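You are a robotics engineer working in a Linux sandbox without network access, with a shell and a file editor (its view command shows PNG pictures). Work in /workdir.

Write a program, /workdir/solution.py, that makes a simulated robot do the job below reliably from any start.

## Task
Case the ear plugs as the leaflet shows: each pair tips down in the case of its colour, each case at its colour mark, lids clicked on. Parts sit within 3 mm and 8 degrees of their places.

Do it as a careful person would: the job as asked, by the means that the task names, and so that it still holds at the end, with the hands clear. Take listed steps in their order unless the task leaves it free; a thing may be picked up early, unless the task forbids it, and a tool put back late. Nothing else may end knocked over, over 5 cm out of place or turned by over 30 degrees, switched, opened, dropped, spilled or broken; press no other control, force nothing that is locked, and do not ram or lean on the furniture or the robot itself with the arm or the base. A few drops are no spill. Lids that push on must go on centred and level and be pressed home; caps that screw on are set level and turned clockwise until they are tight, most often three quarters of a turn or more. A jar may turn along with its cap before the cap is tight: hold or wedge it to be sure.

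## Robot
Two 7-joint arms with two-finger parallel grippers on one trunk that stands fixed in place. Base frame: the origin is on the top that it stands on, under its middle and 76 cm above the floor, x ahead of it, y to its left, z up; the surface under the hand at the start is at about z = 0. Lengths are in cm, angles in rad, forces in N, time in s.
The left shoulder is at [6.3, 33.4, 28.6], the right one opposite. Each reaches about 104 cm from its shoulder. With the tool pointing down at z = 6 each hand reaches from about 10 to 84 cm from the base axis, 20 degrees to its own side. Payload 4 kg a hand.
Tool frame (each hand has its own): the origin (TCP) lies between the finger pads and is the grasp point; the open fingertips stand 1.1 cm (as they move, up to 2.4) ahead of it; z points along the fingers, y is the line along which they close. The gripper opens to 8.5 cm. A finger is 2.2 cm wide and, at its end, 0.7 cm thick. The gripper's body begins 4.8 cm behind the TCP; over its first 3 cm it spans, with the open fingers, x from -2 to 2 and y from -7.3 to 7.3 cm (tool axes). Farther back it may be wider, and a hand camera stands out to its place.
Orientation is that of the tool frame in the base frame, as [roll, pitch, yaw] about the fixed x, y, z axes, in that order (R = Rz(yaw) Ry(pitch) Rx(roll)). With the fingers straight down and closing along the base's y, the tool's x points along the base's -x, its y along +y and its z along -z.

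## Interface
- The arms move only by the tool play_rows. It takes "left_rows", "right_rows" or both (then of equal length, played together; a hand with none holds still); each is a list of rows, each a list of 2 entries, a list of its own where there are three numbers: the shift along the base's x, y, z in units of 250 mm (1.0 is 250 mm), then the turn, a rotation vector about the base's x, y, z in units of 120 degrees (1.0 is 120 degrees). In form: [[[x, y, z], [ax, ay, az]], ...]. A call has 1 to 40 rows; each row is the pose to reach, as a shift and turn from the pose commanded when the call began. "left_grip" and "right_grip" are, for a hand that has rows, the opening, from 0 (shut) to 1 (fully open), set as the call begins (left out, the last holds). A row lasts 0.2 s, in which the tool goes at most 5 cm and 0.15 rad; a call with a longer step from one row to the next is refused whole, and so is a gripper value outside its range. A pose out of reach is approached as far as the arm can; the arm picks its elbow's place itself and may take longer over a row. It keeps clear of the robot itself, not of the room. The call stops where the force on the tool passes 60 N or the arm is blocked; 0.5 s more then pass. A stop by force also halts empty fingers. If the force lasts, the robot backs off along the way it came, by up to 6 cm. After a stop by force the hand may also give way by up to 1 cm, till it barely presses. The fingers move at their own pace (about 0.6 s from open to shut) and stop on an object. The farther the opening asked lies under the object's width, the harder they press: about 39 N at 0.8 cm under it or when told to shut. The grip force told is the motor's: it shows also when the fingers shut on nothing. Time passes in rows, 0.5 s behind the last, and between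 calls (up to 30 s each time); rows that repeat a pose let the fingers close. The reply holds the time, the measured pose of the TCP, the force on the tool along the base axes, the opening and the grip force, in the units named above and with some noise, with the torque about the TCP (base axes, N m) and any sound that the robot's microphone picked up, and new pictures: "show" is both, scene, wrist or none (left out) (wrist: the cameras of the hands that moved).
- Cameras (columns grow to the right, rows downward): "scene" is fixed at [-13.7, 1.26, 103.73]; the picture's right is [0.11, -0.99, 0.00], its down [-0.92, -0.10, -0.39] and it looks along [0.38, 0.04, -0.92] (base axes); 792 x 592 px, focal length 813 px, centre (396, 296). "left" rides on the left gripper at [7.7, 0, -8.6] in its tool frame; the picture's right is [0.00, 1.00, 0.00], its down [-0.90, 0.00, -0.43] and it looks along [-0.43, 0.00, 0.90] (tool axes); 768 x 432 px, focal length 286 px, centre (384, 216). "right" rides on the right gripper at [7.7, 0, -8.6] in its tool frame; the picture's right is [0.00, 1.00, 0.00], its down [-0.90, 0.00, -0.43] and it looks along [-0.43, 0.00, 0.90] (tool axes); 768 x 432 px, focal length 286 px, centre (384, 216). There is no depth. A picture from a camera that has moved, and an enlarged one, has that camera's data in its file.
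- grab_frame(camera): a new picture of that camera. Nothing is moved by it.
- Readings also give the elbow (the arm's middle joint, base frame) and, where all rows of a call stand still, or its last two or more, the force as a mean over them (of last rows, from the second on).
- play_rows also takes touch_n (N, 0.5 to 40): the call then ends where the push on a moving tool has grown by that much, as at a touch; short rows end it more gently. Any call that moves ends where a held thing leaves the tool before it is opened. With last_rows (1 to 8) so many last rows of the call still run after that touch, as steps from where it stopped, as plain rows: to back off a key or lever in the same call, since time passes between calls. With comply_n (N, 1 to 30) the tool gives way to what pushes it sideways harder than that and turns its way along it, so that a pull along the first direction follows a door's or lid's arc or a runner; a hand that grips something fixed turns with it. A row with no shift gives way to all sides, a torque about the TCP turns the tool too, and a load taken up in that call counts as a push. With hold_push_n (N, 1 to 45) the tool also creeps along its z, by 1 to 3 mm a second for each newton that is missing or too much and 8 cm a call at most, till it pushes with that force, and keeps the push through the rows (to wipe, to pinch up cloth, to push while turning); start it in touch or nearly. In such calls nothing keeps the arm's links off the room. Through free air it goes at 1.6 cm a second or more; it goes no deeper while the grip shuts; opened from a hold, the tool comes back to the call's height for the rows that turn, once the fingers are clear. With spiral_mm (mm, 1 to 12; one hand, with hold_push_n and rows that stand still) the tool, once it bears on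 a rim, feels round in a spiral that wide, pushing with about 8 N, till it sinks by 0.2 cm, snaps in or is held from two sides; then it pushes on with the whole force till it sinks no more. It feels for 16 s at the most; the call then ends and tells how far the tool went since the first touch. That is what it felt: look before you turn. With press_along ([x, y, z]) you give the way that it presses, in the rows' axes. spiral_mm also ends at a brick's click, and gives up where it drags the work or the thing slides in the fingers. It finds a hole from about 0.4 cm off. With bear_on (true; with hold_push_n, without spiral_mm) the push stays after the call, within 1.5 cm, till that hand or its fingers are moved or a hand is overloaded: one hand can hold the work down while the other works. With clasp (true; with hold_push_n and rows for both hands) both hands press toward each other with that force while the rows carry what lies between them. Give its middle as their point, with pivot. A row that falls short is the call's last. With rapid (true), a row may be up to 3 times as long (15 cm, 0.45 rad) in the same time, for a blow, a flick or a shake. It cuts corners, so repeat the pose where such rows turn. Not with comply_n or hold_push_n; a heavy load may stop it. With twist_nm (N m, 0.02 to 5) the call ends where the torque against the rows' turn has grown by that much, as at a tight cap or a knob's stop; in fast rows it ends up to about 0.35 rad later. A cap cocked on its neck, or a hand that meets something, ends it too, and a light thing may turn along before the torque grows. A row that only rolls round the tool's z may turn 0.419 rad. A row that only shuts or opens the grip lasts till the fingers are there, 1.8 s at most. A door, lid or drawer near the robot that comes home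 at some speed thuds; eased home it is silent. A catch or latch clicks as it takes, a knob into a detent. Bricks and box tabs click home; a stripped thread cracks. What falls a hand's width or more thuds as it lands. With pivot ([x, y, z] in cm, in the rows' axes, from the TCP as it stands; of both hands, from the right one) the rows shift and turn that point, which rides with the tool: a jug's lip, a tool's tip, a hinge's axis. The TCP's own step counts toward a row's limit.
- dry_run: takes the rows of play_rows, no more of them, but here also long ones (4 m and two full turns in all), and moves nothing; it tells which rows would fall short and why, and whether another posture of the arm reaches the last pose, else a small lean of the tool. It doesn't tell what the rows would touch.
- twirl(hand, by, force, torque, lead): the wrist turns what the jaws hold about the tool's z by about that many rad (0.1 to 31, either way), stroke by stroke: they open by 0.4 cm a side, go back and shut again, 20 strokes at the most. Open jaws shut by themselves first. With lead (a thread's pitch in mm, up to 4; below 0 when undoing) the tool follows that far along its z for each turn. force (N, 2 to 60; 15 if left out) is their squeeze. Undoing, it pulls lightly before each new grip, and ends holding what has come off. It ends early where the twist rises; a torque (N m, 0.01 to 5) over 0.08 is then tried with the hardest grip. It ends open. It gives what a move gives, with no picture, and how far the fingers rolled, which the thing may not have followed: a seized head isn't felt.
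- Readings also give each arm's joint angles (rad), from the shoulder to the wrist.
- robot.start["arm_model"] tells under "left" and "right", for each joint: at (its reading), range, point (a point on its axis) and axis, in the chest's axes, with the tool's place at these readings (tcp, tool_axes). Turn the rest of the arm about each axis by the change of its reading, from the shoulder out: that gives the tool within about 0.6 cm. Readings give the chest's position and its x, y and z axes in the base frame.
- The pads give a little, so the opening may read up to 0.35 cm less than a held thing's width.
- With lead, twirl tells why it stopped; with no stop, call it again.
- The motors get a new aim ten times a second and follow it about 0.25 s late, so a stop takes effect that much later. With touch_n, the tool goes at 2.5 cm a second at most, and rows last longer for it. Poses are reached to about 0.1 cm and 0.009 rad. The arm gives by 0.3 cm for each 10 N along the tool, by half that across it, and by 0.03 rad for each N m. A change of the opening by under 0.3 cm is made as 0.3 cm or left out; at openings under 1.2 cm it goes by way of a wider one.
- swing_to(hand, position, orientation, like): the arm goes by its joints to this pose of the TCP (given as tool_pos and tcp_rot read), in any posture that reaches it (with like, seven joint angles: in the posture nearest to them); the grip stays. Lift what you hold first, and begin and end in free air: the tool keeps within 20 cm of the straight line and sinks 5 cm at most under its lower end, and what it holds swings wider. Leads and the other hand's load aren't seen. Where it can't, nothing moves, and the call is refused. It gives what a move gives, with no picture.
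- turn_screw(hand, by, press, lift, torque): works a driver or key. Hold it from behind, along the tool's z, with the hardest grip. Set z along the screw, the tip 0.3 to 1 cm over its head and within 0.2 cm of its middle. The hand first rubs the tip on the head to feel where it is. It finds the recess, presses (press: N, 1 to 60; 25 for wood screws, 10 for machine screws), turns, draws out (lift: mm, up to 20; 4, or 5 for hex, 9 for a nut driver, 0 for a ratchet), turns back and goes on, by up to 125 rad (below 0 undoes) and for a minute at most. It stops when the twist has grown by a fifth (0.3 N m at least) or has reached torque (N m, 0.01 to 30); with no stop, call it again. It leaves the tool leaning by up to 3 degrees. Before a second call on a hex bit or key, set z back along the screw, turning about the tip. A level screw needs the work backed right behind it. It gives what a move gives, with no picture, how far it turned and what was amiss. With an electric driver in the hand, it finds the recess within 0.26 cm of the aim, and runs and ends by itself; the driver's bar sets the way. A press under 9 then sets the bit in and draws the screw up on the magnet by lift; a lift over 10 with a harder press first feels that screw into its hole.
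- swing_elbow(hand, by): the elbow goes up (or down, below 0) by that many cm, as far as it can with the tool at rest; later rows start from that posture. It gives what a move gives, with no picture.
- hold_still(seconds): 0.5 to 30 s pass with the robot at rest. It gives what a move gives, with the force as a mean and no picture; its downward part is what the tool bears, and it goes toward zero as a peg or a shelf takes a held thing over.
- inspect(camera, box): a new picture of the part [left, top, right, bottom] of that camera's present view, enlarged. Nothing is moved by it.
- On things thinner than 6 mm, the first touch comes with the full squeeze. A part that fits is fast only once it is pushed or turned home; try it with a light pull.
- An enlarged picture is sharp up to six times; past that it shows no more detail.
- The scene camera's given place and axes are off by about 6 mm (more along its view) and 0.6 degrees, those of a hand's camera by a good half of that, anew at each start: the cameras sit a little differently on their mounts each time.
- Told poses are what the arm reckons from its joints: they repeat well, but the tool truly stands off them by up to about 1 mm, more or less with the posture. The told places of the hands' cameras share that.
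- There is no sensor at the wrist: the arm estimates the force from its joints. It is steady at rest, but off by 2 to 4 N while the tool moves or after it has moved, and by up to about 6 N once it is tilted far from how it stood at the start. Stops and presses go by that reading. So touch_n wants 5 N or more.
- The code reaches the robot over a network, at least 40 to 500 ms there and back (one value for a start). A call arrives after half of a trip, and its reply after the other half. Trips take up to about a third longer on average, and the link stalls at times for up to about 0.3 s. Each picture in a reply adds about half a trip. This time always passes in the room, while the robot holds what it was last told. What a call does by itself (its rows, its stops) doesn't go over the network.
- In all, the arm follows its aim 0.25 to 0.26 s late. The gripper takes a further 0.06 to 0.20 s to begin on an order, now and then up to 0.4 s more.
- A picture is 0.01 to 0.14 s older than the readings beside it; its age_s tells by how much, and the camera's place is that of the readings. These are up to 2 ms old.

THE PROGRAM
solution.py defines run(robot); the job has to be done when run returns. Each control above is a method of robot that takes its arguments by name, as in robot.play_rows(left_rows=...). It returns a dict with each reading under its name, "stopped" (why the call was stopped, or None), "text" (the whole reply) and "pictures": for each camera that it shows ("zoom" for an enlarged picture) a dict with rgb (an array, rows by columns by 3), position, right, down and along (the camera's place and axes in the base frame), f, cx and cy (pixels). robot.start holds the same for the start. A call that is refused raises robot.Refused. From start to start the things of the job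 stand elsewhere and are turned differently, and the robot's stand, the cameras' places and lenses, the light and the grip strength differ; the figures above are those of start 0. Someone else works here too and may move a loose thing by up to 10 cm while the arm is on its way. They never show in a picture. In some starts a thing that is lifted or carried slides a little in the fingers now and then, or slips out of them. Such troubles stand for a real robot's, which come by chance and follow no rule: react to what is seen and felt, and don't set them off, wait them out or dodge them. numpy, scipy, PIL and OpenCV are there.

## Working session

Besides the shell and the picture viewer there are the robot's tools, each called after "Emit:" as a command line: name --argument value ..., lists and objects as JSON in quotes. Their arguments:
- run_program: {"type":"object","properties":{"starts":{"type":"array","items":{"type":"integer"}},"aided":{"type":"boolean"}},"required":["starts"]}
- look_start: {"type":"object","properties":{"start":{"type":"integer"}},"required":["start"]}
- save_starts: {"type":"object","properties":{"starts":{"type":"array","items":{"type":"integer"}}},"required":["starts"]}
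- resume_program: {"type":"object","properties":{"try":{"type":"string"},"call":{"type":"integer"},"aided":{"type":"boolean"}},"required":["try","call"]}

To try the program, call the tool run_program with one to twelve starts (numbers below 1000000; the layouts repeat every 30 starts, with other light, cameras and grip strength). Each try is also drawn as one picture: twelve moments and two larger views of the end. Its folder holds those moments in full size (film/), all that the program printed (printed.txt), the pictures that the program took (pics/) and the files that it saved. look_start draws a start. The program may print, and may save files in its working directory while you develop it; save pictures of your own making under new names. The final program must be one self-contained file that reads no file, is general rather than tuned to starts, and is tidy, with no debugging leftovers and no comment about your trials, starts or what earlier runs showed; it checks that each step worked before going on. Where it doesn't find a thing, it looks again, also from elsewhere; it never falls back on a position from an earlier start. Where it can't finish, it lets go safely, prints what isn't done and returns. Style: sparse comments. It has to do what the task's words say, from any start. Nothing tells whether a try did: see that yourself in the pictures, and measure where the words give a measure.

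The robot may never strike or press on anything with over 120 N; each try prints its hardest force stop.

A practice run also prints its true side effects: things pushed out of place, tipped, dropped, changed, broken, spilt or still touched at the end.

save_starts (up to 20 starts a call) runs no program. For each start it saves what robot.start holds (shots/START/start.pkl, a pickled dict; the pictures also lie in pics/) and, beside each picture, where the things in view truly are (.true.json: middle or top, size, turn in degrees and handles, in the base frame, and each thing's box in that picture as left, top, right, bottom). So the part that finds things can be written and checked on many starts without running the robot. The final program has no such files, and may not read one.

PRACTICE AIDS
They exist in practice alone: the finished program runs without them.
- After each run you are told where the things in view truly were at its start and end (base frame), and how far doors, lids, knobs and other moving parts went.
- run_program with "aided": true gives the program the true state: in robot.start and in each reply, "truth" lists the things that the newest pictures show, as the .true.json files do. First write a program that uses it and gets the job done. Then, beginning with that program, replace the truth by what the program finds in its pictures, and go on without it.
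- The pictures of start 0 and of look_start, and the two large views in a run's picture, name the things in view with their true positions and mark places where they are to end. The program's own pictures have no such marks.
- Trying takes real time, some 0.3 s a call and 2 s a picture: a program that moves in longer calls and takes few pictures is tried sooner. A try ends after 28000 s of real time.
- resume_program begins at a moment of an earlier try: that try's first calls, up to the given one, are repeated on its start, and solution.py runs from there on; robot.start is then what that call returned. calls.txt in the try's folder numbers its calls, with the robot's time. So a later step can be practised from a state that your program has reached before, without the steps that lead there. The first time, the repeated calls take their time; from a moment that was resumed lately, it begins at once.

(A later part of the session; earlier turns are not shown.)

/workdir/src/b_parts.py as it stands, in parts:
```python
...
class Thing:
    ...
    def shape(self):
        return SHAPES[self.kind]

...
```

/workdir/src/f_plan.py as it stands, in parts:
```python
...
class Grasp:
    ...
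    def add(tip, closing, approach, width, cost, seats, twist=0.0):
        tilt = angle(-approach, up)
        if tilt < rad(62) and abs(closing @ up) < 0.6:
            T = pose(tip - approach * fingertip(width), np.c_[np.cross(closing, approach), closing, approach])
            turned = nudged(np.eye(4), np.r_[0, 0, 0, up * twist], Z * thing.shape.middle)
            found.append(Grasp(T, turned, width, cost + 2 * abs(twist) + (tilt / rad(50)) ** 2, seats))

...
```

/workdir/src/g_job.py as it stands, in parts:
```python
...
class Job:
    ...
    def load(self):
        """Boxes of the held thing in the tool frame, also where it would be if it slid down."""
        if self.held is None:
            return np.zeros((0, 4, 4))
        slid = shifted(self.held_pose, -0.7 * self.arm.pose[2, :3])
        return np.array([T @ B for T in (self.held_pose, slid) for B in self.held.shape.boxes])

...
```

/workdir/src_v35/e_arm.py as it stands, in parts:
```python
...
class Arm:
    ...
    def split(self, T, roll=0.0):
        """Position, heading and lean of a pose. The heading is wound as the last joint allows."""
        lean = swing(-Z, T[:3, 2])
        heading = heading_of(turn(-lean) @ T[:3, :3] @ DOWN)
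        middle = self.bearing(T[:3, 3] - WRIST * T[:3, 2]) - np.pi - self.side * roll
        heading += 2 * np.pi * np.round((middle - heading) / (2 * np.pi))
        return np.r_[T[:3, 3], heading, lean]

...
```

View /workdir/v/a.png

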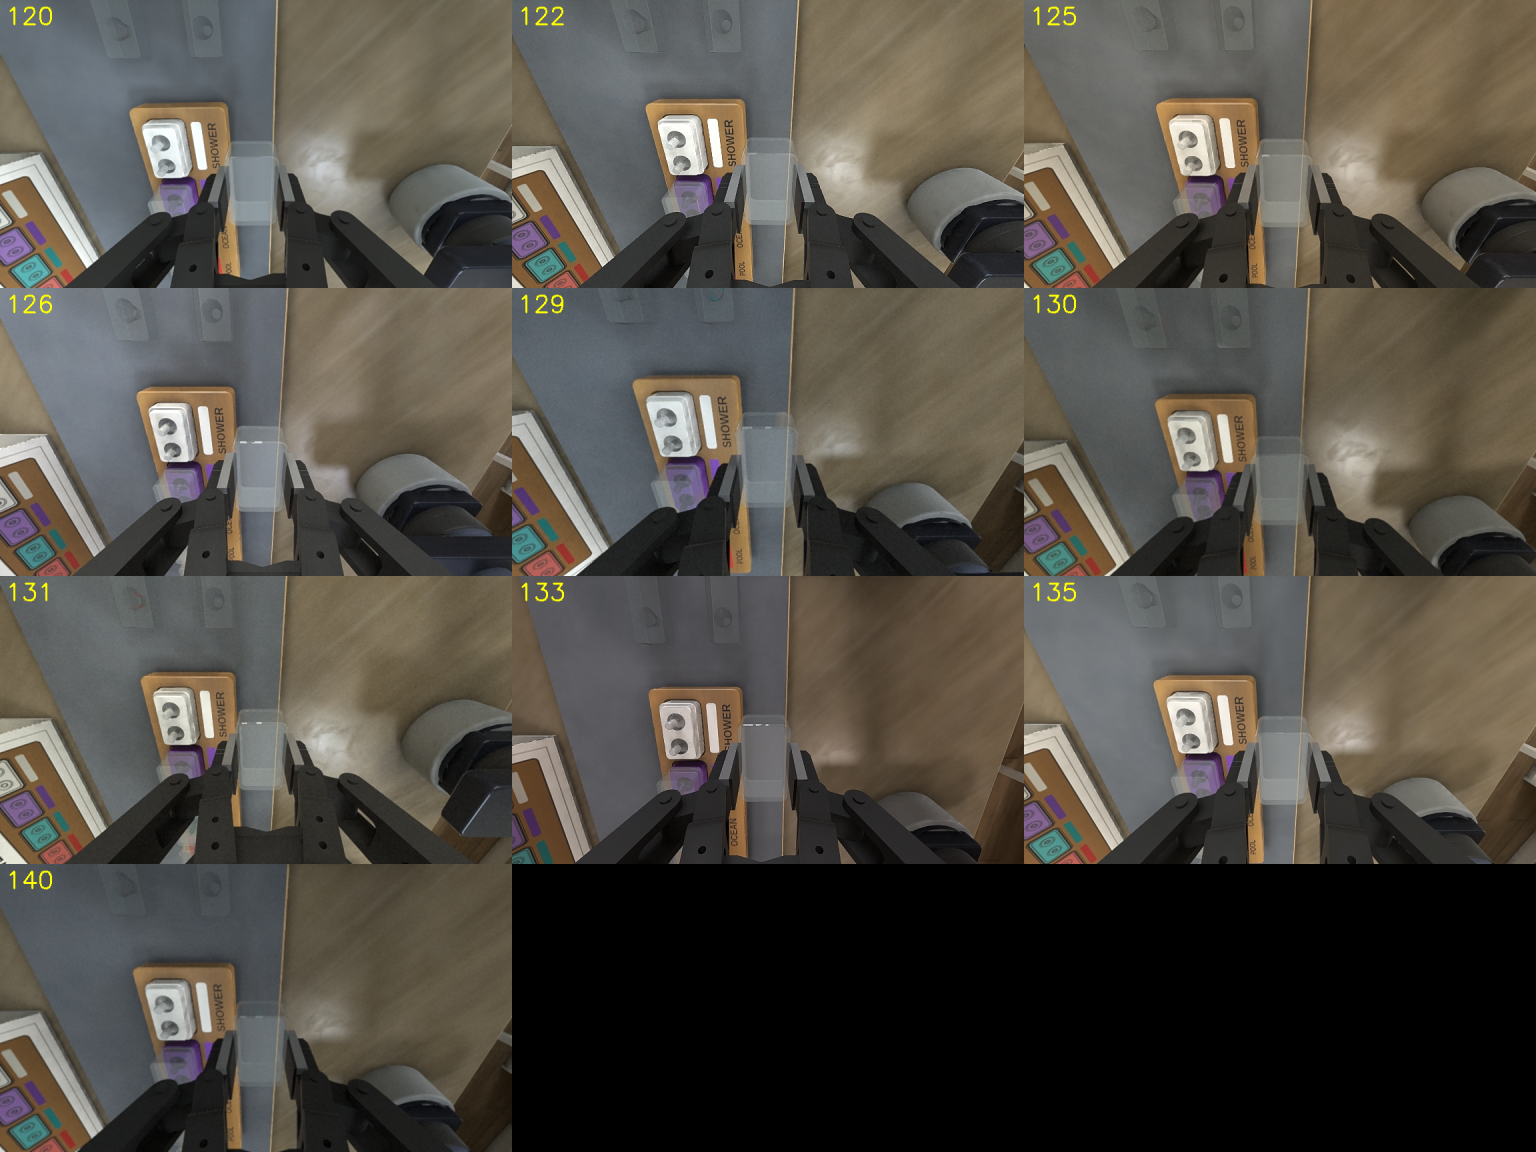

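```bash
cd /workdir && cat > fin.py <<'E'
# fin.py RUN START... : the frames taken just before each lid goes on
import sys,glob,json,cv2,numpy as np
rows=[]
for s in sys.argv[2:]:
    d=f'runs/{sys.argv[1]}_start{s}'
    fs=sorted((f for f in glob.glob(d+'/pics/*.png') if 'scene' not in f),key=lambda f:int(f.split('/')[-1].split('_')[0]))
    fs=[f for g,f in zip(fs,fs[1:]) if 'zoom' in g and 'zoom' not in f and int(f.split('/')[-1].split('_')[0])-int(g.split('/')[-1].split('_')[0])==1][-4:]
    ims=[cv2.imread(f)[60:400,130:640] for f in fs[:3]]; cv2.putText(ims[0],s,(8,36),0,1.2,(0,255,255),2); rows.append(np.hstack(ims))
cv2.imwrite('v/a.png',np.vstack(rows))
E
python3 fin.py 036 120 126
```

```text
(no output)
```

View /workdir/v/a.png

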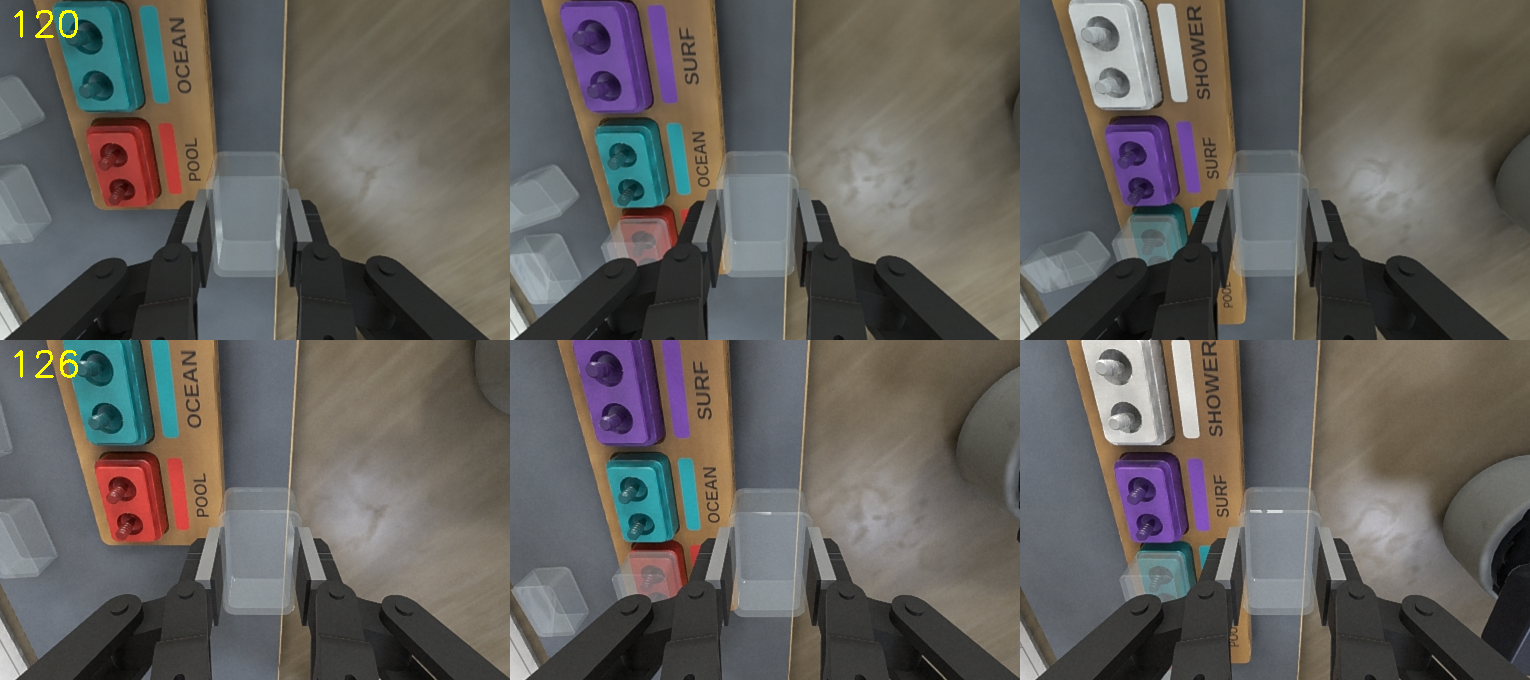

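```bash
cd /workdir && rm -rf runs/*/pics
cmp solution.py final_v36.py
```

```text
(no output)
```

Emit:
run_program --starts '[151,153,154,157,158,162,164,166,167,168]'

```text
start 151: the program ran to its end; ended at 815 s after 561 calls; force stops 0; side effects: none; picture: runs/037_start151/film.png
truly, at the start (base frame, cm): sample case middle [24.1, 20.8, 2.1], turned 93.0 degrees; sample ear plug middle [21.3, -32.4, 2.6], turned -90.0 degrees; sample ear plug middle [29.2, -21.4, 2.4], turned 79.0 degrees; sample case middle [33.8, 15.0, 2.1], turned 172.0 degrees; sample ear plug middle [14.7, -21.9, 1.5], turned 66.0 degrees; sample ear plug middle [23.3, -38.2, 2.4], turned -106.0 degrees; sample case middle [29.4, 28.5, 2.1], turned 178.0 degrees; sample ear plug middle [14.9, -33.9, 1.5], turned -3.0 degrees; sample ear plug middle [30.6, -28.9, 2.4], turned -11.0 degrees; sample case middle [19.0, 12.5, 2.1], turned -63.0 degrees; sample ear plug middle [14.9, -25.5, 1.5], turned -40.0 degrees; sample ear plug middle [27.7, -32.4, 2.6], turned -90.0 degrees; sample case lid middle [35.3, 8.2, 2.1], turned -86.0 degrees; sample case lid middle [35.3, -0.6, 2.1], turned -96.0 degrees; sample case lid middle [38.0, -9.9, 2.1], turned -96.0 degrees; sample case lid middle [35.3, -18.2, 2.1], turned -92.0 degrees
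truly, at the end (base frame, cm): sample case middle [25.5, 4.3, 3.5], turned 90.0 degrees; sample ear plug middle [25.5, 3.1, 4.4], turned -94.0 degrees; sample ear plug middle [25.5, 5.4, 4.4], turned 76.0 degrees; sample case middle [25.5, -1.9, 3.5], turned 90.0 degrees; sample ear plug middle [25.5, -0.8, 4.4], turned 48.0 degrees; sample ear plug middle [25.5, -3.1, 4.4], turned -63.0 degrees; sample case middle [25.5, -8.1, 3.5], turned 90.0 degrees; sample ear plug middle [25.4, -9.3, 4.4], turned -106.0 degrees; sample ear plug middle [25.4, -7.0, 4.4], turned 77.0 degrees; sample case middle [25.5, -14.3, 3.5], turned -90.0 degrees; sample ear plug middle [25.5, -13.2, 4.4], turned -52.0 degrees; sample ear plug middle [25.5, -15.5, 4.4], turned -97.0 degrees; sample case lid middle [25.5, 4.3, 5.3], turned -90.0 degrees; sample case lid middle [25.4, -8.2, 5.4], turned -90.0 degrees; sample case lid middle [25.5, -14.4, 5.4], turned -90.0 degrees; sample case lid middle [25.4, -2.0, 5.4], turned -90.0 degrees
All done.

start 153: the program ran to its end; ended at 657 s after 587 calls; force stops 0; side effects: none; picture: runs/037_start153/film.png
truly, at the start (base frame, cm): sample case middle [29.3, 23.0, 2.1], turned 116.0 degrees; sample ear plug middle [21.3, -31.5, 2.4], turned -5.0 degrees; sample ear plug middle [32.7, -24.0, 2.6], turned -90.0 degrees; sample case middle [34.7, 14.5, 2.1], turned -98.0 degrees; sample ear plug middle [22.5, -25.3, 2.4], turned 54.0 degrees; sample ear plug middle [37.8, -41.1, 1.5], turned -176.0 degrees; sample case middle [35.1, 23.8, 2.1], turned -94.0 degrees; sample ear plug middle [30.4, -38.4, 2.4], turned 115.0 degrees; sample ear plug middle [32.7, -28.2, 2.6], turned -90.0 degrees; sample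 case middle [18.9, 13.3, 1.7], turned -103.0 degrees; sample ear plug middle [26.3, -28.2, 2.6], turned -90.0 degrees; sample ear plug middle [36.6, -30.7, 2.4], turned 17.0 degrees; sample case lid middle [41.0, 10.5, 2.1], turned 100.0 degrees; sample case lid middle [41.0, 1.3, 2.1], turned 87.0 degrees; sample case lid middle [40.3, -9.4, 2.1], turned -87.0 degrees; sample case lid middle [43.2, -17.1, 2.1], turned 152.0 degrees
truly, at the end (base frame, cm): sample case middle [30.6, 4.3, 3.5], turned 90.0 degrees; sample ear plug middle [30.6, 5.4, 4.4], turned 8.0 degrees; sample ear plug middle [30.6, 3.1, 4.4], turned -102.0 degrees; sample case middle [30.6, -2.0, 3.5], turned -90.0 degrees; sample ear plug middle [30.6, -0.8, 4.4], turned 50.0 degrees; sample ear plug middle [30.5, -3.1, 4.4], turned 170.0 degrees; sample case middle [30.5, -8.1, 3.5], turned -90.0 degrees; sample ear plug middle [30.5, -9.3, 4.4], turned -135.0 degrees; sample ear plug middle [30.5, -7.0, 4.4], turned -100.0 degrees; sample case middle [30.5, -14.3, 3.5], turned -90.0 degrees; sample ear plug middle [30.5, -15.4, 4.4], turned -100.0 degrees; sample ear plug middle [30.5, -13.1, 4.4], turned 15.0 degrees; sample case lid middle [30.6, 4.3, 5.3], turned 90.0 degrees; sample case lid middle [30.5, -14.3, 5.4], turned 90.0 degrees; sample case lid middle [30.6, -2.0, 5.4], turned -90.0 degrees; sample case lid middle [30.5, -8.1, 5.3], turned 90.0 degrees
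red plug: the left arm didn't get there: stopped in row 4 (left hand): the held thing left the tool; the commanded pose is now the measured one
All done.

start 154: the program ran to its end; ended at 709 s after 610 calls; force stops 0; side effects: none; picture: runs/037_start154/film.png
truly, at the start (base frame, cm): sample case middle [14.7, 27.7, 1.9], turned 67.0 degrees; sample ear plug middle [21.3, -32.4, 2.6], turned -90.0 degrees; sample ear plug middle [27.7, -24.0, 2.6], turned -90.0 degrees; sample case middle [30.0, 12.3, 2.1], turned 81.0 degrees; sample ear plug middle [21.3, -24.0, 2.6], turned -90.0 degrees; sample ear plug middle [24.7, -39.7, 2.4], turned 25.0 degrees; sample case middle [28.5, 21.6, 2.1], turned -41.0 degrees; sample ear plug middle [17.7, -41.5, 0.6], turned 2.0 degrees; sample ear plug middle [24.6, -29.6, 2.4], turned 115.0 degrees; sample case middle [18.7, 19.7, 2.1], turned 151.0 degrees; sample ear plug middle [18.5, -26.3, 2.4], turned -137.0 degrees; sample ear plug middle [30.4, -32.6, 2.4], turned -172.0 degrees; sample case lid middle [35.3, 8.2, 2.1], turned -86.0 degrees; sample case lid middle [35.1, -1.8, 2.1], turned 132.0 degrees; sample case lid middle [37.3, -10.7, 2.1], turned -64.0 degrees; sample case lid middle [32.1, -19.7, 2.1], turned -92.0 degrees
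truly, at the end (base frame, cm): sample case middle [25.5, 4.3, 3.5], turned 90.0 degrees; sample case middle [25.5, -1.9, 3.5], turned 90.0 degrees; sample ear plug middle [25.5, -3.0, 4.4], turned -77.0 degrees; sample ear plug middle [25.5, -0.7, 4.4], turned 59.0 degrees; sample case middle [25.5, -8.1, 3.5], turned -90.0 degrees; sample ear plug middle [25.5, -9.3, 4.4], turned -89.0 degrees; sample ear plug middle [25.5, -7.0, 4.4], turned -159.0 degrees; sample case middle [25.5, -14.3, 3.5], turned 90.0 degrees; sample ear plug middle [25.4, -15.5, 4.4], turned -44.0 degrees; sample ear plug middle [25.4, -13.1, 4.4], turned -84.0 degrees; sample case lid middle [25.5, -1.9, 5.3], turned -90.0 degrees; sample case lid middle [25.5, 4.3, 5.4], turned 90.0 degrees; sample case lid middle [25.5, -8.1, 5.3], turned -90.0 degrees; sample case lid middle [25.5, -14.3, 5.3], turned -90.0 degrees; camera swivel arm middle [25.6, -63.5, 38.3], turned to -0.0 degrees (shut -90.0, open 90.0); mobile phone middle [20.3, -70.4, 32.4], turned -112.0 degrees
truly, parts that move: camera swivel arm turns from -90 (shut) to 90 (open) degrees: -0 at the start, -0 to -0 on the way, -0 at the end
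All done.

start 157: the program ran to its end; ended at 709 s after 594 calls; force stops 0; side effects: none; picture: runs/037_start157/film.png
truly, at the start (base frame, cm): sample case middle [28.6, 24.9, 2.1], turned 58.0 degrees; sample ear plug middle [26.3, -32.4, 2.6], turned -90.0 degrees; sample ear plug middle [32.7, -24.0, 2.6], turned -90.0 degrees; sample case middle [34.7, 14.5, 2.1], turned -98.0 degrees; sample ear plug middle [23.6, -21.1, 2.4], turned 26.0 degrees; sample ear plug middle [35.0, -35.6, 2.4], turned 20.0 degrees; sample case middle [35.8, 25.6, 2.1], turned -164.0 degrees; sample ear plug middle [18.9, -37.6, 0.6], turned 125.0 degrees; sample ear plug middle [32.7, -28.2, 2.6], turned -90.0 degrees; sample case middle [21.9, 18.5, 2.1], turned 73.0 degrees; sample ear plug middle [21.3, -26.0, 2.4], turned -52.0 degrees; sample ear plug middle [32.7, -32.4, 2.6], turned -90.0 degrees; sample case lid middle [40.7, 3.9, 2.1], turned 136.0 degrees; sample case lid middle [40.3, -3.1, 2.1], turned -23.0 degrees; sample case lid middle [39.7, -10.8, 2.1], turned 49.0 degrees; sample case lid middle [44.9, -18.0, 2.0], turned -8.0 degrees
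truly, at the end (base frame, cm): sample case middle [30.5, 4.3, 3.5], turned 90.0 degrees; sample ear plug middle [30.5, 5.4, 4.4], turned -82.0 degrees; sample case middle [30.5, -1.9, 3.5], turned -90.0 degrees; sample ear plug middle [30.5, -0.8, 4.4], turned -15.0 degrees; sample ear plug middle [30.4, -3.0, 4.4], turned 106.0 degrees; sample case middle [30.5, -8.1, 3.5], turned -90.0 degrees; sample ear plug middle [30.5, -9.3, 4.4], turned 117.0 degrees; sample ear plug middle [30.5, -7.0, 4.4], turned -101.0 degrees; sample case middle [30.5, -14.3, 3.5], turned 90.0 degrees; sample ear plug middle [30.5, -15.4, 4.4], turned 24.0 degrees; sample ear plug middle [30.5, -13.2, 4.4], turned -95.0 degrees; sample case lid middle [30.5, 4.3, 5.4], turned 90.0 degrees; sample case lid middle [30.5, -14.3, 5.4], turned -90.0 degrees; sample case lid middle [30.5, -1.9, 5.3], turned 90.0 degrees; sample case lid middle [30.5, -8.1, 5.3], turned -90.0 degrees; table tripod middle [30.1, -62.8, 18.2], turned -90.0 degrees
All done.

start 158: the program ran to its end; ended at 725 s after 600 calls; force stops 0; side effects: none; picture: runs/037_start158/film.png
truly, at the start (base frame, cm): sample case middle [21.3, 22.4, 2.1], turned -105.0 degrees; sample ear plug middle [22.9, -37.6, 2.4], turned -108.0 degrees; sample ear plug middle [35.0, -20.6, 2.4], turned 0.0 degrees; sample case middle [34.7, 14.5, 2.1], turned -98.0 degrees; sample ear plug middle [24.1, -24.0, 2.4], turned 99.0 degrees; sample ear plug middle [35.0, -40.9, 1.5], turned -44.0 degrees; sample case middle [31.2, 22.6, 2.1], turned 48.0 degrees; sample ear plug middle [24.8, -42.2, 0.6], turned 170.0 degrees; sample ear plug middle [32.7, -28.2, 2.6], turned -90.0 degrees; sample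 case middle [24.5, 13.2, 2.1], turned 75.0 degrees; sample ear plug middle [24.3, -28.6, 2.4], turned 83.0 degrees; sample ear plug middle [29.3, -37.3, 2.4], turned -133.0 degrees; sample case lid middle [41.5, 9.7, 2.1], turned 122.0 degrees; sample case lid middle [40.3, -0.6, 2.1], turned -96.0 degrees; sample case lid middle [40.3, -9.4, 2.1], turned -87.0 degrees; sample case lid middle [40.3, -18.2, 2.1], turned -92.0 degrees
truly, at the end (base frame, cm): sample case middle [30.5, 4.3, 3.5], turned -90.0 degrees; sample ear plug middle [30.4, 3.2, 4.4], turned -106.0 degrees; sample ear plug middle [30.5, 5.4, 4.4], turned 12.0 degrees; sample case middle [30.5, -2.0, 3.5], turned -90.0 degrees; sample ear plug middle [30.5, -3.1, 4.4], turned -167.0 degrees; sample ear plug middle [30.5, -0.8, 4.4], turned -57.0 degrees; sample case middle [30.5, -8.2, 3.5], turned 90.0 degrees; sample ear plug middle [30.6, -9.3, 4.4], turned 60.0 degrees; sample ear plug middle [30.6, -7.0, 4.4], turned -103.0 degrees; sample case middle [30.4, -14.4, 3.5], turned 90.0 degrees; sample ear plug middle [30.5, -15.5, 4.4], turned 75.0 degrees; sample ear plug middle [30.5, -13.2, 4.4], turned -53.0 degrees; sample case lid middle [30.5, -8.2, 5.3], turned 90.0 degrees; sample case lid middle [30.5, 4.3, 5.3], turned -90.0 degrees; sample case lid middle [30.5, -2.0, 5.4], turned -90.0 degrees; sample case lid middle [30.4, -14.4, 5.3], turned -90.0 degrees
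All done.

start 162: the program ran to its end; ended at 684 s after 570 calls; force stops 0; side effects: none; picture: runs/037_start162/film.png
truly, at the start (base frame, cm): sample case middle [20.2, 38.2, 2.1], turned 106.0 degrees; sample ear plug middle [17.5, -22.5, 2.4], turned -159.0 degrees; sample ear plug middle [24.0, -14.7, 2.4], turned -86.0 degrees; sample case middle [28.2, 22.9, 2.1], turned -42.0 degrees; sample ear plug middle [14.0, -11.6, 0.6], turned 102.0 degrees; sample ear plug middle [31.4, -29.4, 2.4], turned -147.0 degrees; sample case middle [29.8, 37.4, 2.1], turned -122.0 degrees; sample ear plug middle [21.3, -26.6, 2.6], turned -90.0 degrees; sample ear plug middle [30.1, -20.5, 2.4], turned -138.0 degrees; sample case middle [14.5, 20.9, 1.8], turned -162.0 degrees; sample ear plug middle [17.9, -18.6, 2.4], turned 173.0 degrees; sample ear plug middle [33.5, -22.6, 2.4], turned -91.0 degrees; sample case lid middle [35.3, 18.2, 2.1], turned -86.0 degrees; sample case lid middle [35.3, 9.4, 2.1], turned -96.0 degrees; sample case lid middle [37.8, 0.3, 2.1], turned 94.0 degrees; sample case lid middle [38.6, -7.2, 2.1], turned 66.0 degrees
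truly, at the end (base frame, cm): sample case middle [25.5, 14.3, 3.5], turned 90.0 degrees; sample ear plug middle [25.5, 13.2, 4.4], turned -153.0 degrees; sample case middle [25.6, 8.1, 3.5], turned -90.0 degrees; sample ear plug middle [25.5, 7.0, 4.4], turned 47.0 degrees; sample ear plug middle [25.5, 9.3, 4.4], turned -170.0 degrees; sample case middle [25.6, 2.0, 3.5], turned -90.0 degrees; sample ear plug middle [25.5, 0.8, 4.4], turned -77.0 degrees; sample ear plug middle [25.5, 3.1, 4.4], turned 133.0 degrees; sample case middle [25.5, -4.3, 3.5], turned -90.0 degrees; sample ear plug middle [25.5, -5.5, 4.4], turned -98.0 degrees; sample ear plug middle [25.5, -3.2, 4.4], turned -86.0 degrees; sample case lid middle [25.6, 2.0, 5.3], turned -90.0 degrees; sample case lid middle [25.6, 8.1, 5.3], turned -90.0 degrees; sample case lid middle [25.5, -4.3, 5.3], turned 90.0 degrees; sample case lid middle [25.5, 14.3, 5.3], turned 90.0 degrees; mobile phone middle [20.3, -60.5, 32.4], turned -112.0 degrees
truly, parts that move: right mouse button slides from 0 (shut) to 1 (open) mm: -0 at the start, -0 to -0 on the way, -0 at the end; mouse wheel turns from 0 (shut) to 360 (open) degrees: -0 at the start, -0 to -0 on the way, -0 at the end
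All done.

start 164: the program ran to its end; ended at 905 s after 779 calls; force stops 0; side effects: laptop lid was changed; picture: runs/037_start164/film.png
truly, at the start (base frame, cm): sample case middle [21.9, 30.3, 2.1], turned -150.0 degrees; sample ear plug middle [22.1, -28.7, 2.4], turned -57.0 degrees; sample ear plug middle [35.2, -16.5, 2.4], turned -14.0 degrees; sample case middle [34.9, 21.7, 2.1], turned -12.0 degrees; sample ear plug middle [21.8, -16.8, 2.4], turned -78.0 degrees; sample ear plug middle [30.1, -36.6, 0.6], turned 4.0 degrees; sample case middle [32.8, 31.6, 2.1], turned 165.0 degrees; sample ear plug middle [32.7, -23.2, 2.6], turned -90.0 degrees; sample case middle [19.8, 21.2, 1.9], turned -170.0 degrees; sample ear plug middle [22.6, -19.8, 1.5], turned -94.0 degrees; sample ear plug middle [29.0, -27.4, 2.4], turned -47.0 degrees; sample case lid middle [40.3, 13.2, 2.1], turned -86.0 degrees; sample case lid middle [40.3, 4.4, 2.1], turned -96.0 degrees; sample case lid middle [40.3, -4.4, 2.1], turned -87.0 degrees; sample case lid middle [41.7, -14.4, 2.1], turned 136.0 degrees; sampler leaflet middle [56.0, 13.5, 13.3], turned -90.0 degrees
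truly, at the end (base frame, cm): sample case middle [30.5, 9.3, 3.5], turned -90.0 degrees; sample case middle [30.5, 3.1, 3.5], turned -90.0 degrees; sample case middle [30.5, -3.1, 3.5], turned 90.0 degrees; sample ear plug middle [30.4, -4.3, 4.4], turned -89.0 degrees; sample ear plug middle [30.5, -1.9, 4.4], turned -91.0 degrees; sample case middle [30.5, -9.3, 3.5], turned -90.0 degrees; sample ear plug middle [30.5, -10.4, 4.4], turned 173.0 degrees; sample ear plug middle [30.5, -8.1, 4.4], turned 44.0 degrees; sample case lid middle [30.5, -3.1, 5.3], turned -90.0 degrees; sample case lid middle [30.4, 3.1, 5.4], turned -90.0 degrees; sample case lid middle [30.5, -9.3, 5.4], turned -90.0 degrees; sample case lid middle [30.5, 9.3, 5.3], turned 90.0 degrees; mobile phone middle [25.3, -65.5, 32.4], turned -112.0 degrees; camera swivel arm middle [30.6, -58.5, 38.3], turned to -0.0 degrees (shut -90.0, open 90.0); table tripod middle [30.1, -57.8, 18.2], turned -90.0 degrees
truly, parts that move: right mouse button slides from 0 (shut) to 1 (open) mm: -0 at the start, -0 to -0 on the way, -0 at the end; camera swivel arm turns from -90 (shut) to 90 (open) degrees: -0 at the start, -0 to -0 on the way, -0 at the end
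red plug: the left arm didn't get there: stopped in row 1 (left hand): the held thing left the tool; the commanded pose is now the measured one
red plug: the red plug isn't where it was
purple plug: the left arm didn't get there: stopped in row 4 (left hand): the held thing left the tool; the commanded pose is now the measured one
All done.

start 166: the program ran to its end; ended at 733 s after 563 calls; force stops 0; side effects: none; picture: runs/037_start166/film.png
truly, at the start (base frame, cm): sample case middle [21.4, 37.3, 2.1], turned 52.0 degrees; sample ear plug middle [23.9, -25.3, 2.4], turned -36.0 degrees; sample ear plug middle [33.6, -11.0, 2.4], turned 101.0 degrees; sample case middle [34.7, 24.5, 2.1], turned -98.0 degrees; sample ear plug middle [20.0, -10.3, 1.5], turned -51.0 degrees; sample ear plug middle [36.2, -28.8, 2.4], turned -104.0 degrees; sample case middle [35.0, 36.9, 2.1], turned 10.0 degrees; sample ear plug middle [30.1, -31.0, 1.5], turned 45.0 degrees; sample ear plug middle [32.7, -18.2, 2.6], turned -90.0 degrees; sample case middle [21.7, 25.6, 2.1], turned -169.0 degrees; sample ear plug middle [21.4, -18.2, 2.4], turned 179.0 degrees; sample ear plug middle [36.4, -20.4, 2.4], turned 118.0 degrees; sample case lid middle [40.9, 20.1, 2.1], turned 79.0 degrees; sample case lid middle [39.2, 14.0, 2.1], turned -179.0 degrees; sample case lid middle [40.0, -2.0, 2.1], turned -170.0 degrees; sample case lid middle [40.3, -8.2, 2.1], turned -92.0 degrees
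truly, at the end (base frame, cm): sample case middle [30.5, 14.3, 3.5], turned 90.0 degrees; sample ear plug middle [30.5, 13.2, 4.4], turned 56.0 degrees; sample ear plug middle [30.5, 15.4, 4.4], turned 104.0 degrees; sample case middle [30.5, 8.1, 3.5], turned -90.0 degrees; sample ear plug middle [30.6, 9.2, 4.4], turned -46.0 degrees; sample ear plug middle [30.5, 6.9, 4.4], turned -143.0 degrees; sample case middle [30.5, 1.9, 3.5], turned 90.0 degrees; sample ear plug middle [30.5, 3.1, 4.4], turned 48.0 degrees; sample ear plug middle [30.5, 0.8, 4.4], turned -102.0 degrees; sample case middle [30.5, -4.3, 3.5], turned -90.0 degrees; sample ear plug middle [30.5, -5.5, 4.4], turned -175.0 degrees; sample ear plug middle [30.5, -3.2, 4.4], turned 113.0 degrees; sample case lid middle [30.5, 14.3, 5.3], turned 90.0 degrees; sample case lid middle [30.5, 8.1, 5.3], turned -90.0 degrees; sample case lid middle [30.5, -4.3, 5.4], turned -90.0 degrees; sample case lid middle [30.5, 1.9, 5.4], turned -90.0 degrees
truly, parts that move: ear plug case lid turns from 0 (shut) to 170 (open) degrees: 26 at the start, 26 to 26 on the way, 26 at the end; right mouse button slides from 0 (shut) to 1 (open) mm: -0 at the start, -0 to -0 on the way, -0 at the end; mouse wheel turns from 0 (shut) to 360 (open) degrees: -0 at the start, -0 to -0 on the way, -0 at the end; left mouse button slides from 0 (shut) to 1 (open) mm: -0 at the start, -0 to -0 on the way, -0 at the end
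All done.

start 167: the program ran to its end; ended at 880 s after 612 calls; force stops 0; side effects: none; picture: runs/037_start167/film.png
truly, at the start (base frame, cm): sample case middle [16.2, 35.2, 2.1], turned -140.0 degrees; sample ear plug middle [21.3, -22.4, 2.6], turned -90.0 degrees; sample ear plug middle [25.7, -11.9, 2.4], turned -81.0 degrees; sample case middle [30.3, 25.8, 2.1], turned -1.0 degrees; sample ear plug middle [21.3, -14.0, 2.6], turned -90.0 degrees; sample ear plug middle [28.4, -31.3, 1.5], turned -118.0 degrees; sample case middle [25.2, 37.0, 2.1], turned -25.0 degrees; sample ear plug middle [14.0, -30.2, 0.6], turned 118.0 degrees; sample ear plug middle [27.7, -18.2, 2.6], turned -90.0 degrees; sample case middle [19.7, 26.4, 2.1], turned 21.0 degrees; sample ear plug middle [17.1, -15.9, 2.4], turned -36.0 degrees; sample ear plug middle [24.1, -22.2, 2.4], turned -116.0 degrees; sample case lid middle [33.5, 19.9, 2.1], turned -180.0 degrees; sample case lid middle [33.9, 6.4, 2.1], turned -48.0 degrees; sample case lid middle [32.9, -2.0, 2.1], turned -174.0 degrees; sample case lid middle [40.0, -10.3, 1.9], turned 53.0 degrees
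truly, at the end (base frame, cm): sample case middle [25.5, 14.3, 3.5], turned 90.0 degrees; sample case middle [25.5, 8.1, 3.5], turned -90.0 degrees; sample ear plug middle [25.5, 6.9, 4.4], turned -93.0 degrees; sample ear plug middle [25.5, 9.2, 4.4], turned -117.0 degrees; sample case middle [25.5, 1.9, 3.5], turned -90.0 degrees; sample ear plug middle [25.5, 3.0, 4.4], turned -93.0 degrees; sample case middle [25.5, -4.3, 3.5], turned -90.0 degrees; sample ear plug middle [25.4, -3.2, 4.4], turned -40.0 degrees; sample ear plug middle [25.4, -5.5, 4.4], turned 153.0 degrees; sample case lid middle [25.5, -4.3, 5.3], turned -90.0 degrees; sample case lid middle [25.5, 8.1, 5.3], turned -90.0 degrees; sample case lid middle [25.5, 14.3, 5.4], turned -90.0 degrees; sample case lid middle [25.5, 1.9, 5.3], turned 90.0 degrees; mobile phone middle [20.3, -60.5, 32.4], turned -112.0 degrees; camera head middle [25.3, -54.6, 38.6], turned to -0.0 degrees (shut -45.0, open 45.0); camera swivel arm middle [25.6, -53.5, 38.3], turned to -0.0 degrees (shut -90.0, open 90.0)
truly, parts that move: camera head turns from -45 (shut) to 45 (open) degrees: -0 at the start, -0 to -0 on the way, -0 at the end; camera swivel arm turns from -90 (shut) to 90 (open) degrees: -0 at the start, -0 to -0 on the way, -0 at the end
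All done.

start 168: the program ran to its end; ended at 747 s after 573 calls; force stops 0; side effects: none; picture: runs/037_start168/film.png
truly, at the start (base frame, cm): sample case middle [14.8, 28.6, 1.9], turned -165.0 degrees; sample ear plug middle [24.0, -21.5, 2.4], turned 50.0 degrees; sample case middle [29.7, 14.5, 2.1], turned -98.0 degrees; sample ear plug middle [14.9, -23.2, 1.5], turned -98.0 degrees; sample ear plug middle [24.4, -38.4, 2.4], turned 49.0 degrees; sample case middle [24.5, 31.4, 1.7], turned -172.0 degrees; sample ear plug middle [18.5, -29.6, 2.4], turned 13.0 degrees; sample case middle [20.8, 19.4, 2.1], turned 5.0 degrees; sample ear plug middle [19.4, -30.8, 2.4], turned 9.0 degrees; sample ear plug middle [29.8, -34.2, 2.4], turned 104.0 degrees; sample case lid middle [36.7, 11.2, 2.1], turned 133.0 degrees; sample case lid middle [36.2, 2.4, 2.1], turned 143.0 degrees; sample case lid middle [35.3, -9.4, 2.1], turned -87.0 degrees; sample case lid middle [35.3, -18.2, 2.1], turned -92.0 degrees; sampler leaflet middle [51.0, 8.5, 13.3], turned -90.0 degrees; sample stand middle [24.3, -5.0, 2.0], turned -90.0 degrees
truly, at the end (base frame, cm): sample case middle [25.5, 4.3, 3.5], turned -90.0 degrees; sample ear plug middle [25.5, 3.2, 4.4], turned -15.0 degrees; sample ear plug middle [25.5, 5.5, 4.4], turned 102.0 degrees; sample case middle [25.6, -2.0, 3.5], turned -90.0 degrees; sample ear plug middle [25.6, -0.8, 4.4], turned -113.0 degrees; sample ear plug middle [25.6, -3.1, 4.4], turned 56.0 degrees; sample case middle [25.5, -8.1, 3.5], turned 90.0 degrees; sample ear plug middle [25.5, -7.0, 4.4], turned 104.0 degrees; sample ear plug middle [25.5, -9.2, 4.4], turned -18.0 degrees; sample case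 middle [25.5, -14.3, 3.5], turned 90.0 degrees; sample ear plug middle [25.5, -13.1, 4.4], turned -3.0 degrees; sample ear plug middle [25.5, -15.5, 4.4], turned -10.0 degrees; sample case lid middle [25.5, -14.3, 5.4], turned 90.0 degrees; sample case lid middle [25.6, -2.0, 5.3], turned 90.0 degrees; sample case lid middle [25.5, 4.3, 5.3], turned -90.0 degrees; sample case lid middle [25.5, -8.1, 5.3], turned -90.0 degrees
truly, parts that move: ear plug case lid turns from 0 (shut) to 170 (open) degrees: 26 at the start, 26 to 26 on the way, 26 at the end; right mouse button slides from 0 (shut) to 1 (open) mm: -0 at the start, -0 to -0 on the way, -0 at the end
All done.
```

```bash
cd /workdir
ls runs/037_start164/film; head -c 700 runs/037_start164/calls.txt; echo; wc runs/037_start164/calls.txt; grep -n -i "stop\|short\|heard\|thud" runs/037_start164/calls.txt | cut -c1-160 | head -8; grep -rh -i -A0 "laptop" shots/14/pics/*.true.json | head -c 100; python3 - <<'E'
import glob,json
seen=set()
for f in glob.glob('/workdir/shots/*/pics/*.true.json'):
    s=int(f.split('/')[3]); d=json.load(open(f)); d=d if isinstance(d,list) else d.get('things',d)
    for t in d:
        if 'laptop' in t['name'] and (s,t['name']) not in seen and len(seen)<8:
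            seen.add((s,t['name'])); print(s,{k:v for k,v in t.items() if k!='box'})
E
```

```text
00_0s.png
01_38s.png
02_71s.png
03_105s.png
04_149s.png
05_212s.png
06_294s.png
07_410s.png
08_567s.png
09_666s.png
10_781s.png
11_905s.png
1 7.6 s play_rows
2 11.5 s play_rows
3 12.8 s play_rows
4 12.9 s grab_frame
5 13.1 s dry_run
6 18.7 s play_rows
7 20.0 s play_rows
8 20.1 s grab_frame
9 20.1 s dry_run
10 21.9 s play_rows
11 21.9 s grab_frame
12 22.0 s dry_run
13 25.5 s play_rows
14 25.6 s grab_frame
15 25.7 s dry_run
16 29.2 s play_rows
17 29.3 s grab_frame
18 29.3 s dry_run
19 30.7 s play_rows
20 30.7 s grab_frame
21 30.8 s dry_run
22 32.9 s play_rows
23 32.9 s grab_frame
24 33.0 s dry_run
25 34.9 s play_rows
26 35.0 s grab_frame
27 35.4 s dry_run
28 35.5 s dry_run
29 38.0 s play_rows
30 38.0 s grab_frame
31 38.1 s dry_run
32 39.7 s play_rows
33 39.7 s grab_frame
34 39.8 s dry_run
35 41.5 s play_rows
36 41.5 s grab_frame
3
  779  3116 16365 runs/037_start164/calls.txt
```

View /workdir/runs/037_start164/film.png

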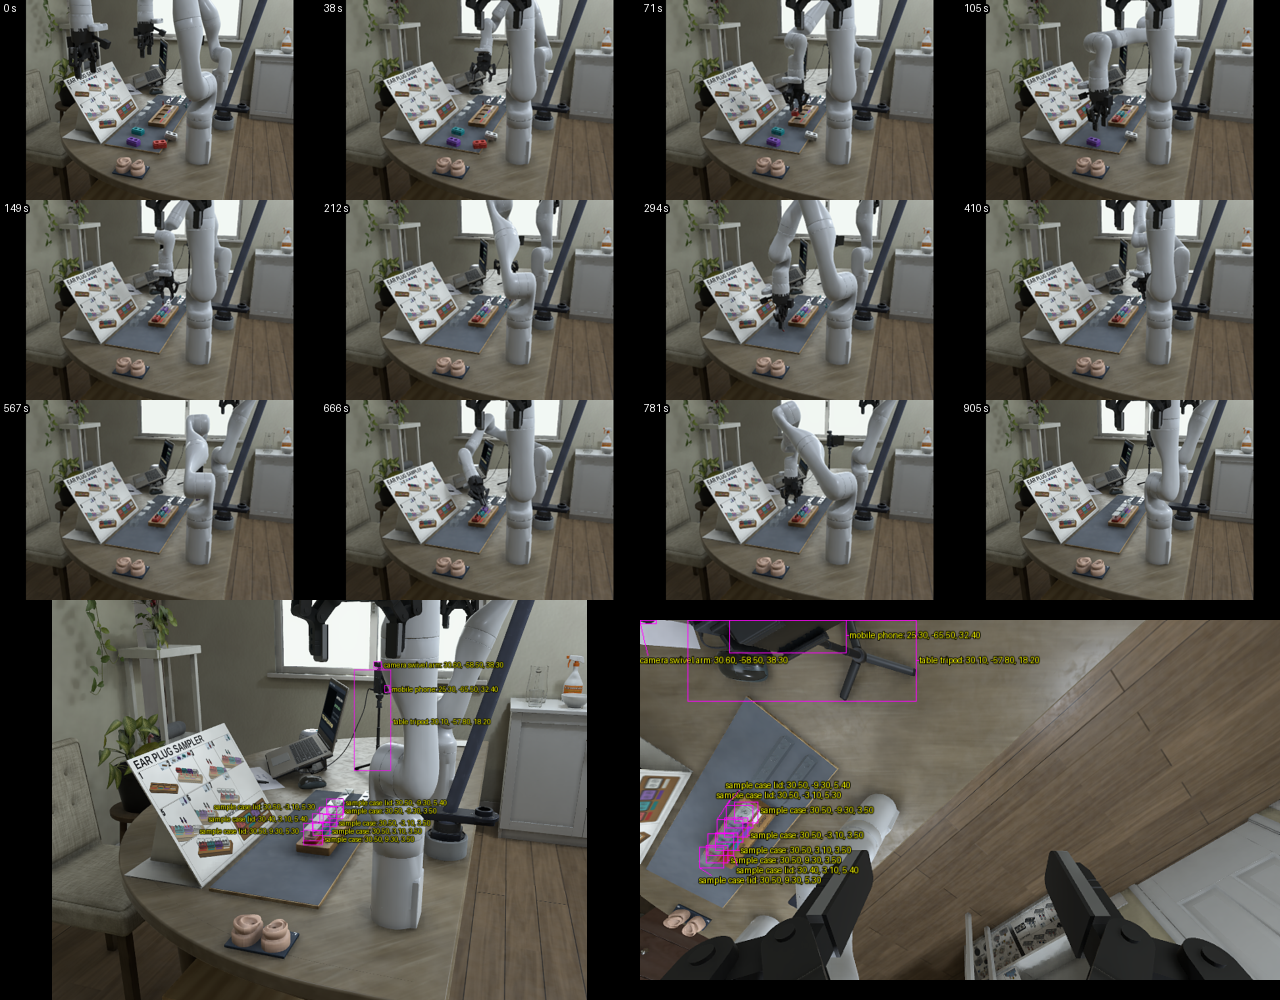

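```bash
cd /workdir && python3 - <<'E'
import cv2,glob,numpy as np
ims=[]
for f in sorted(glob.glob('runs/037_start164/film/*.png')):
    im=cv2.imread(f); h,w=im.shape[:2]; c=im[int(.1*h):int(.52*h),int(.38*w):int(.68*w)]; c=cv2.resize(c,(250,262),interpolation=cv2.INTER_AREA); cv2.putText(c,f.split('_')[-1][:-4],(4,20),0,.7,(0,0,255),2); ims.append(c)
cv2.imwrite('v/a.png',np.vstack([np.hstack(ims[:6]),np.hstack(ims[6:])]))
E
python3 - <<'E'
import glob,json,numpy as np
out=[]
for f in glob.glob('/workdir/runs/037_start164/pics/*.json'):
    d=json.load(open(f)); n=f.split('/')[-1][:-5]
    if 'position' in d and d['position'][1]<-27 and 'zoom' in n: out.append((int(n.split('_')[0]),np.round(d['position']).tolist(),np.round(d['along'],2).tolist()))
for o in sorted(out): print(*o)
E
```

```text
240 [22.0, -33.0, 21.0] [0.0, 0.44, -0.9]
242 [22.0, -36.0, 17.0] [0.0, 0.44, -0.9]
315 [31.0, -29.0, 19.0] [-0.43, -0.0, -0.9]
317 [28.0, -29.0, 16.0] [-0.43, -0.0, -0.9]
459 [31.0, -30.0, 15.0] [-0.15, -0.7, -0.7]
541 [20.0, -38.0, 20.0] [0.0, 0.43, -0.9]
543 [20.0, -42.0, 16.0] [0.0, 0.43, -0.9]
585 [29.0, -33.0, 18.0] [-0.43, -0.02, -0.9]
587 [26.0, -34.0, 15.0] [-0.43, -0.02, -0.9]
640 [35.0, -27.0, 19.0] [-0.58, -0.0, -0.82]
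642 [39.0, -27.0, 16.0] [-0.58, -0.01, -0.81]
```

View /workdir/v/a.png

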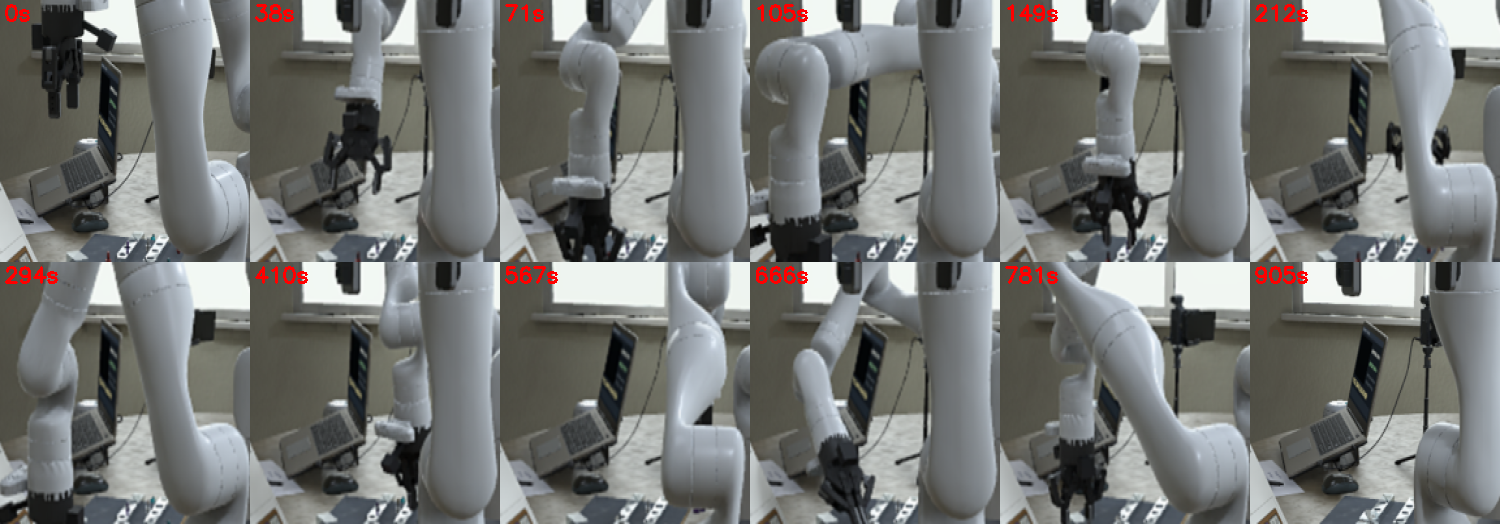

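```bash
cd /workdir && python3 - <<'E'
import cv2,glob,numpy as np
fs=sorted(glob.glob('runs/037_start164/film/*.png')); ims=[]
for k in (0,3,5,6,7,8,9,11):
    im=cv2.imread(fs[k]); h,w=im.shape[:2]; c=im[int(.16*h):int(.46*h),int(.465*w):int(.565*w)]; c=cv2.resize(c,(180,405),interpolation=cv2.INTER_CUBIC); cv2.line(c,(60,0),(60,404),(0,255,0),1); cv2.putText(c,fs[k].split('_')[-1][:-4],(4,20),0,.7,(0,0,255),2); ims.append(c)
cv2.imwrite('v/a.png',np.hstack(ims)); print(h,w)
E
awk '$2>150 && $2<570 && $4=="play_rows"{if($2-t>4.5)printf "%s:%s(%.0f) ",$1,$2,$2-t} {t=$2}' runs/037_start164/calls.txt
```

```text
400 640
154:158.7(7) 155:164.6(6) 158:173.2(5) 289:291.0(5) 309:314.6(6) 311:323.6(6) 314:331.0(5) 365:374.5(6) 376:387.2(6) 425:449.0(5) 437:466.0(7) 449:480.0(5) 485:545.6(7) 486:551.6(6) 
```

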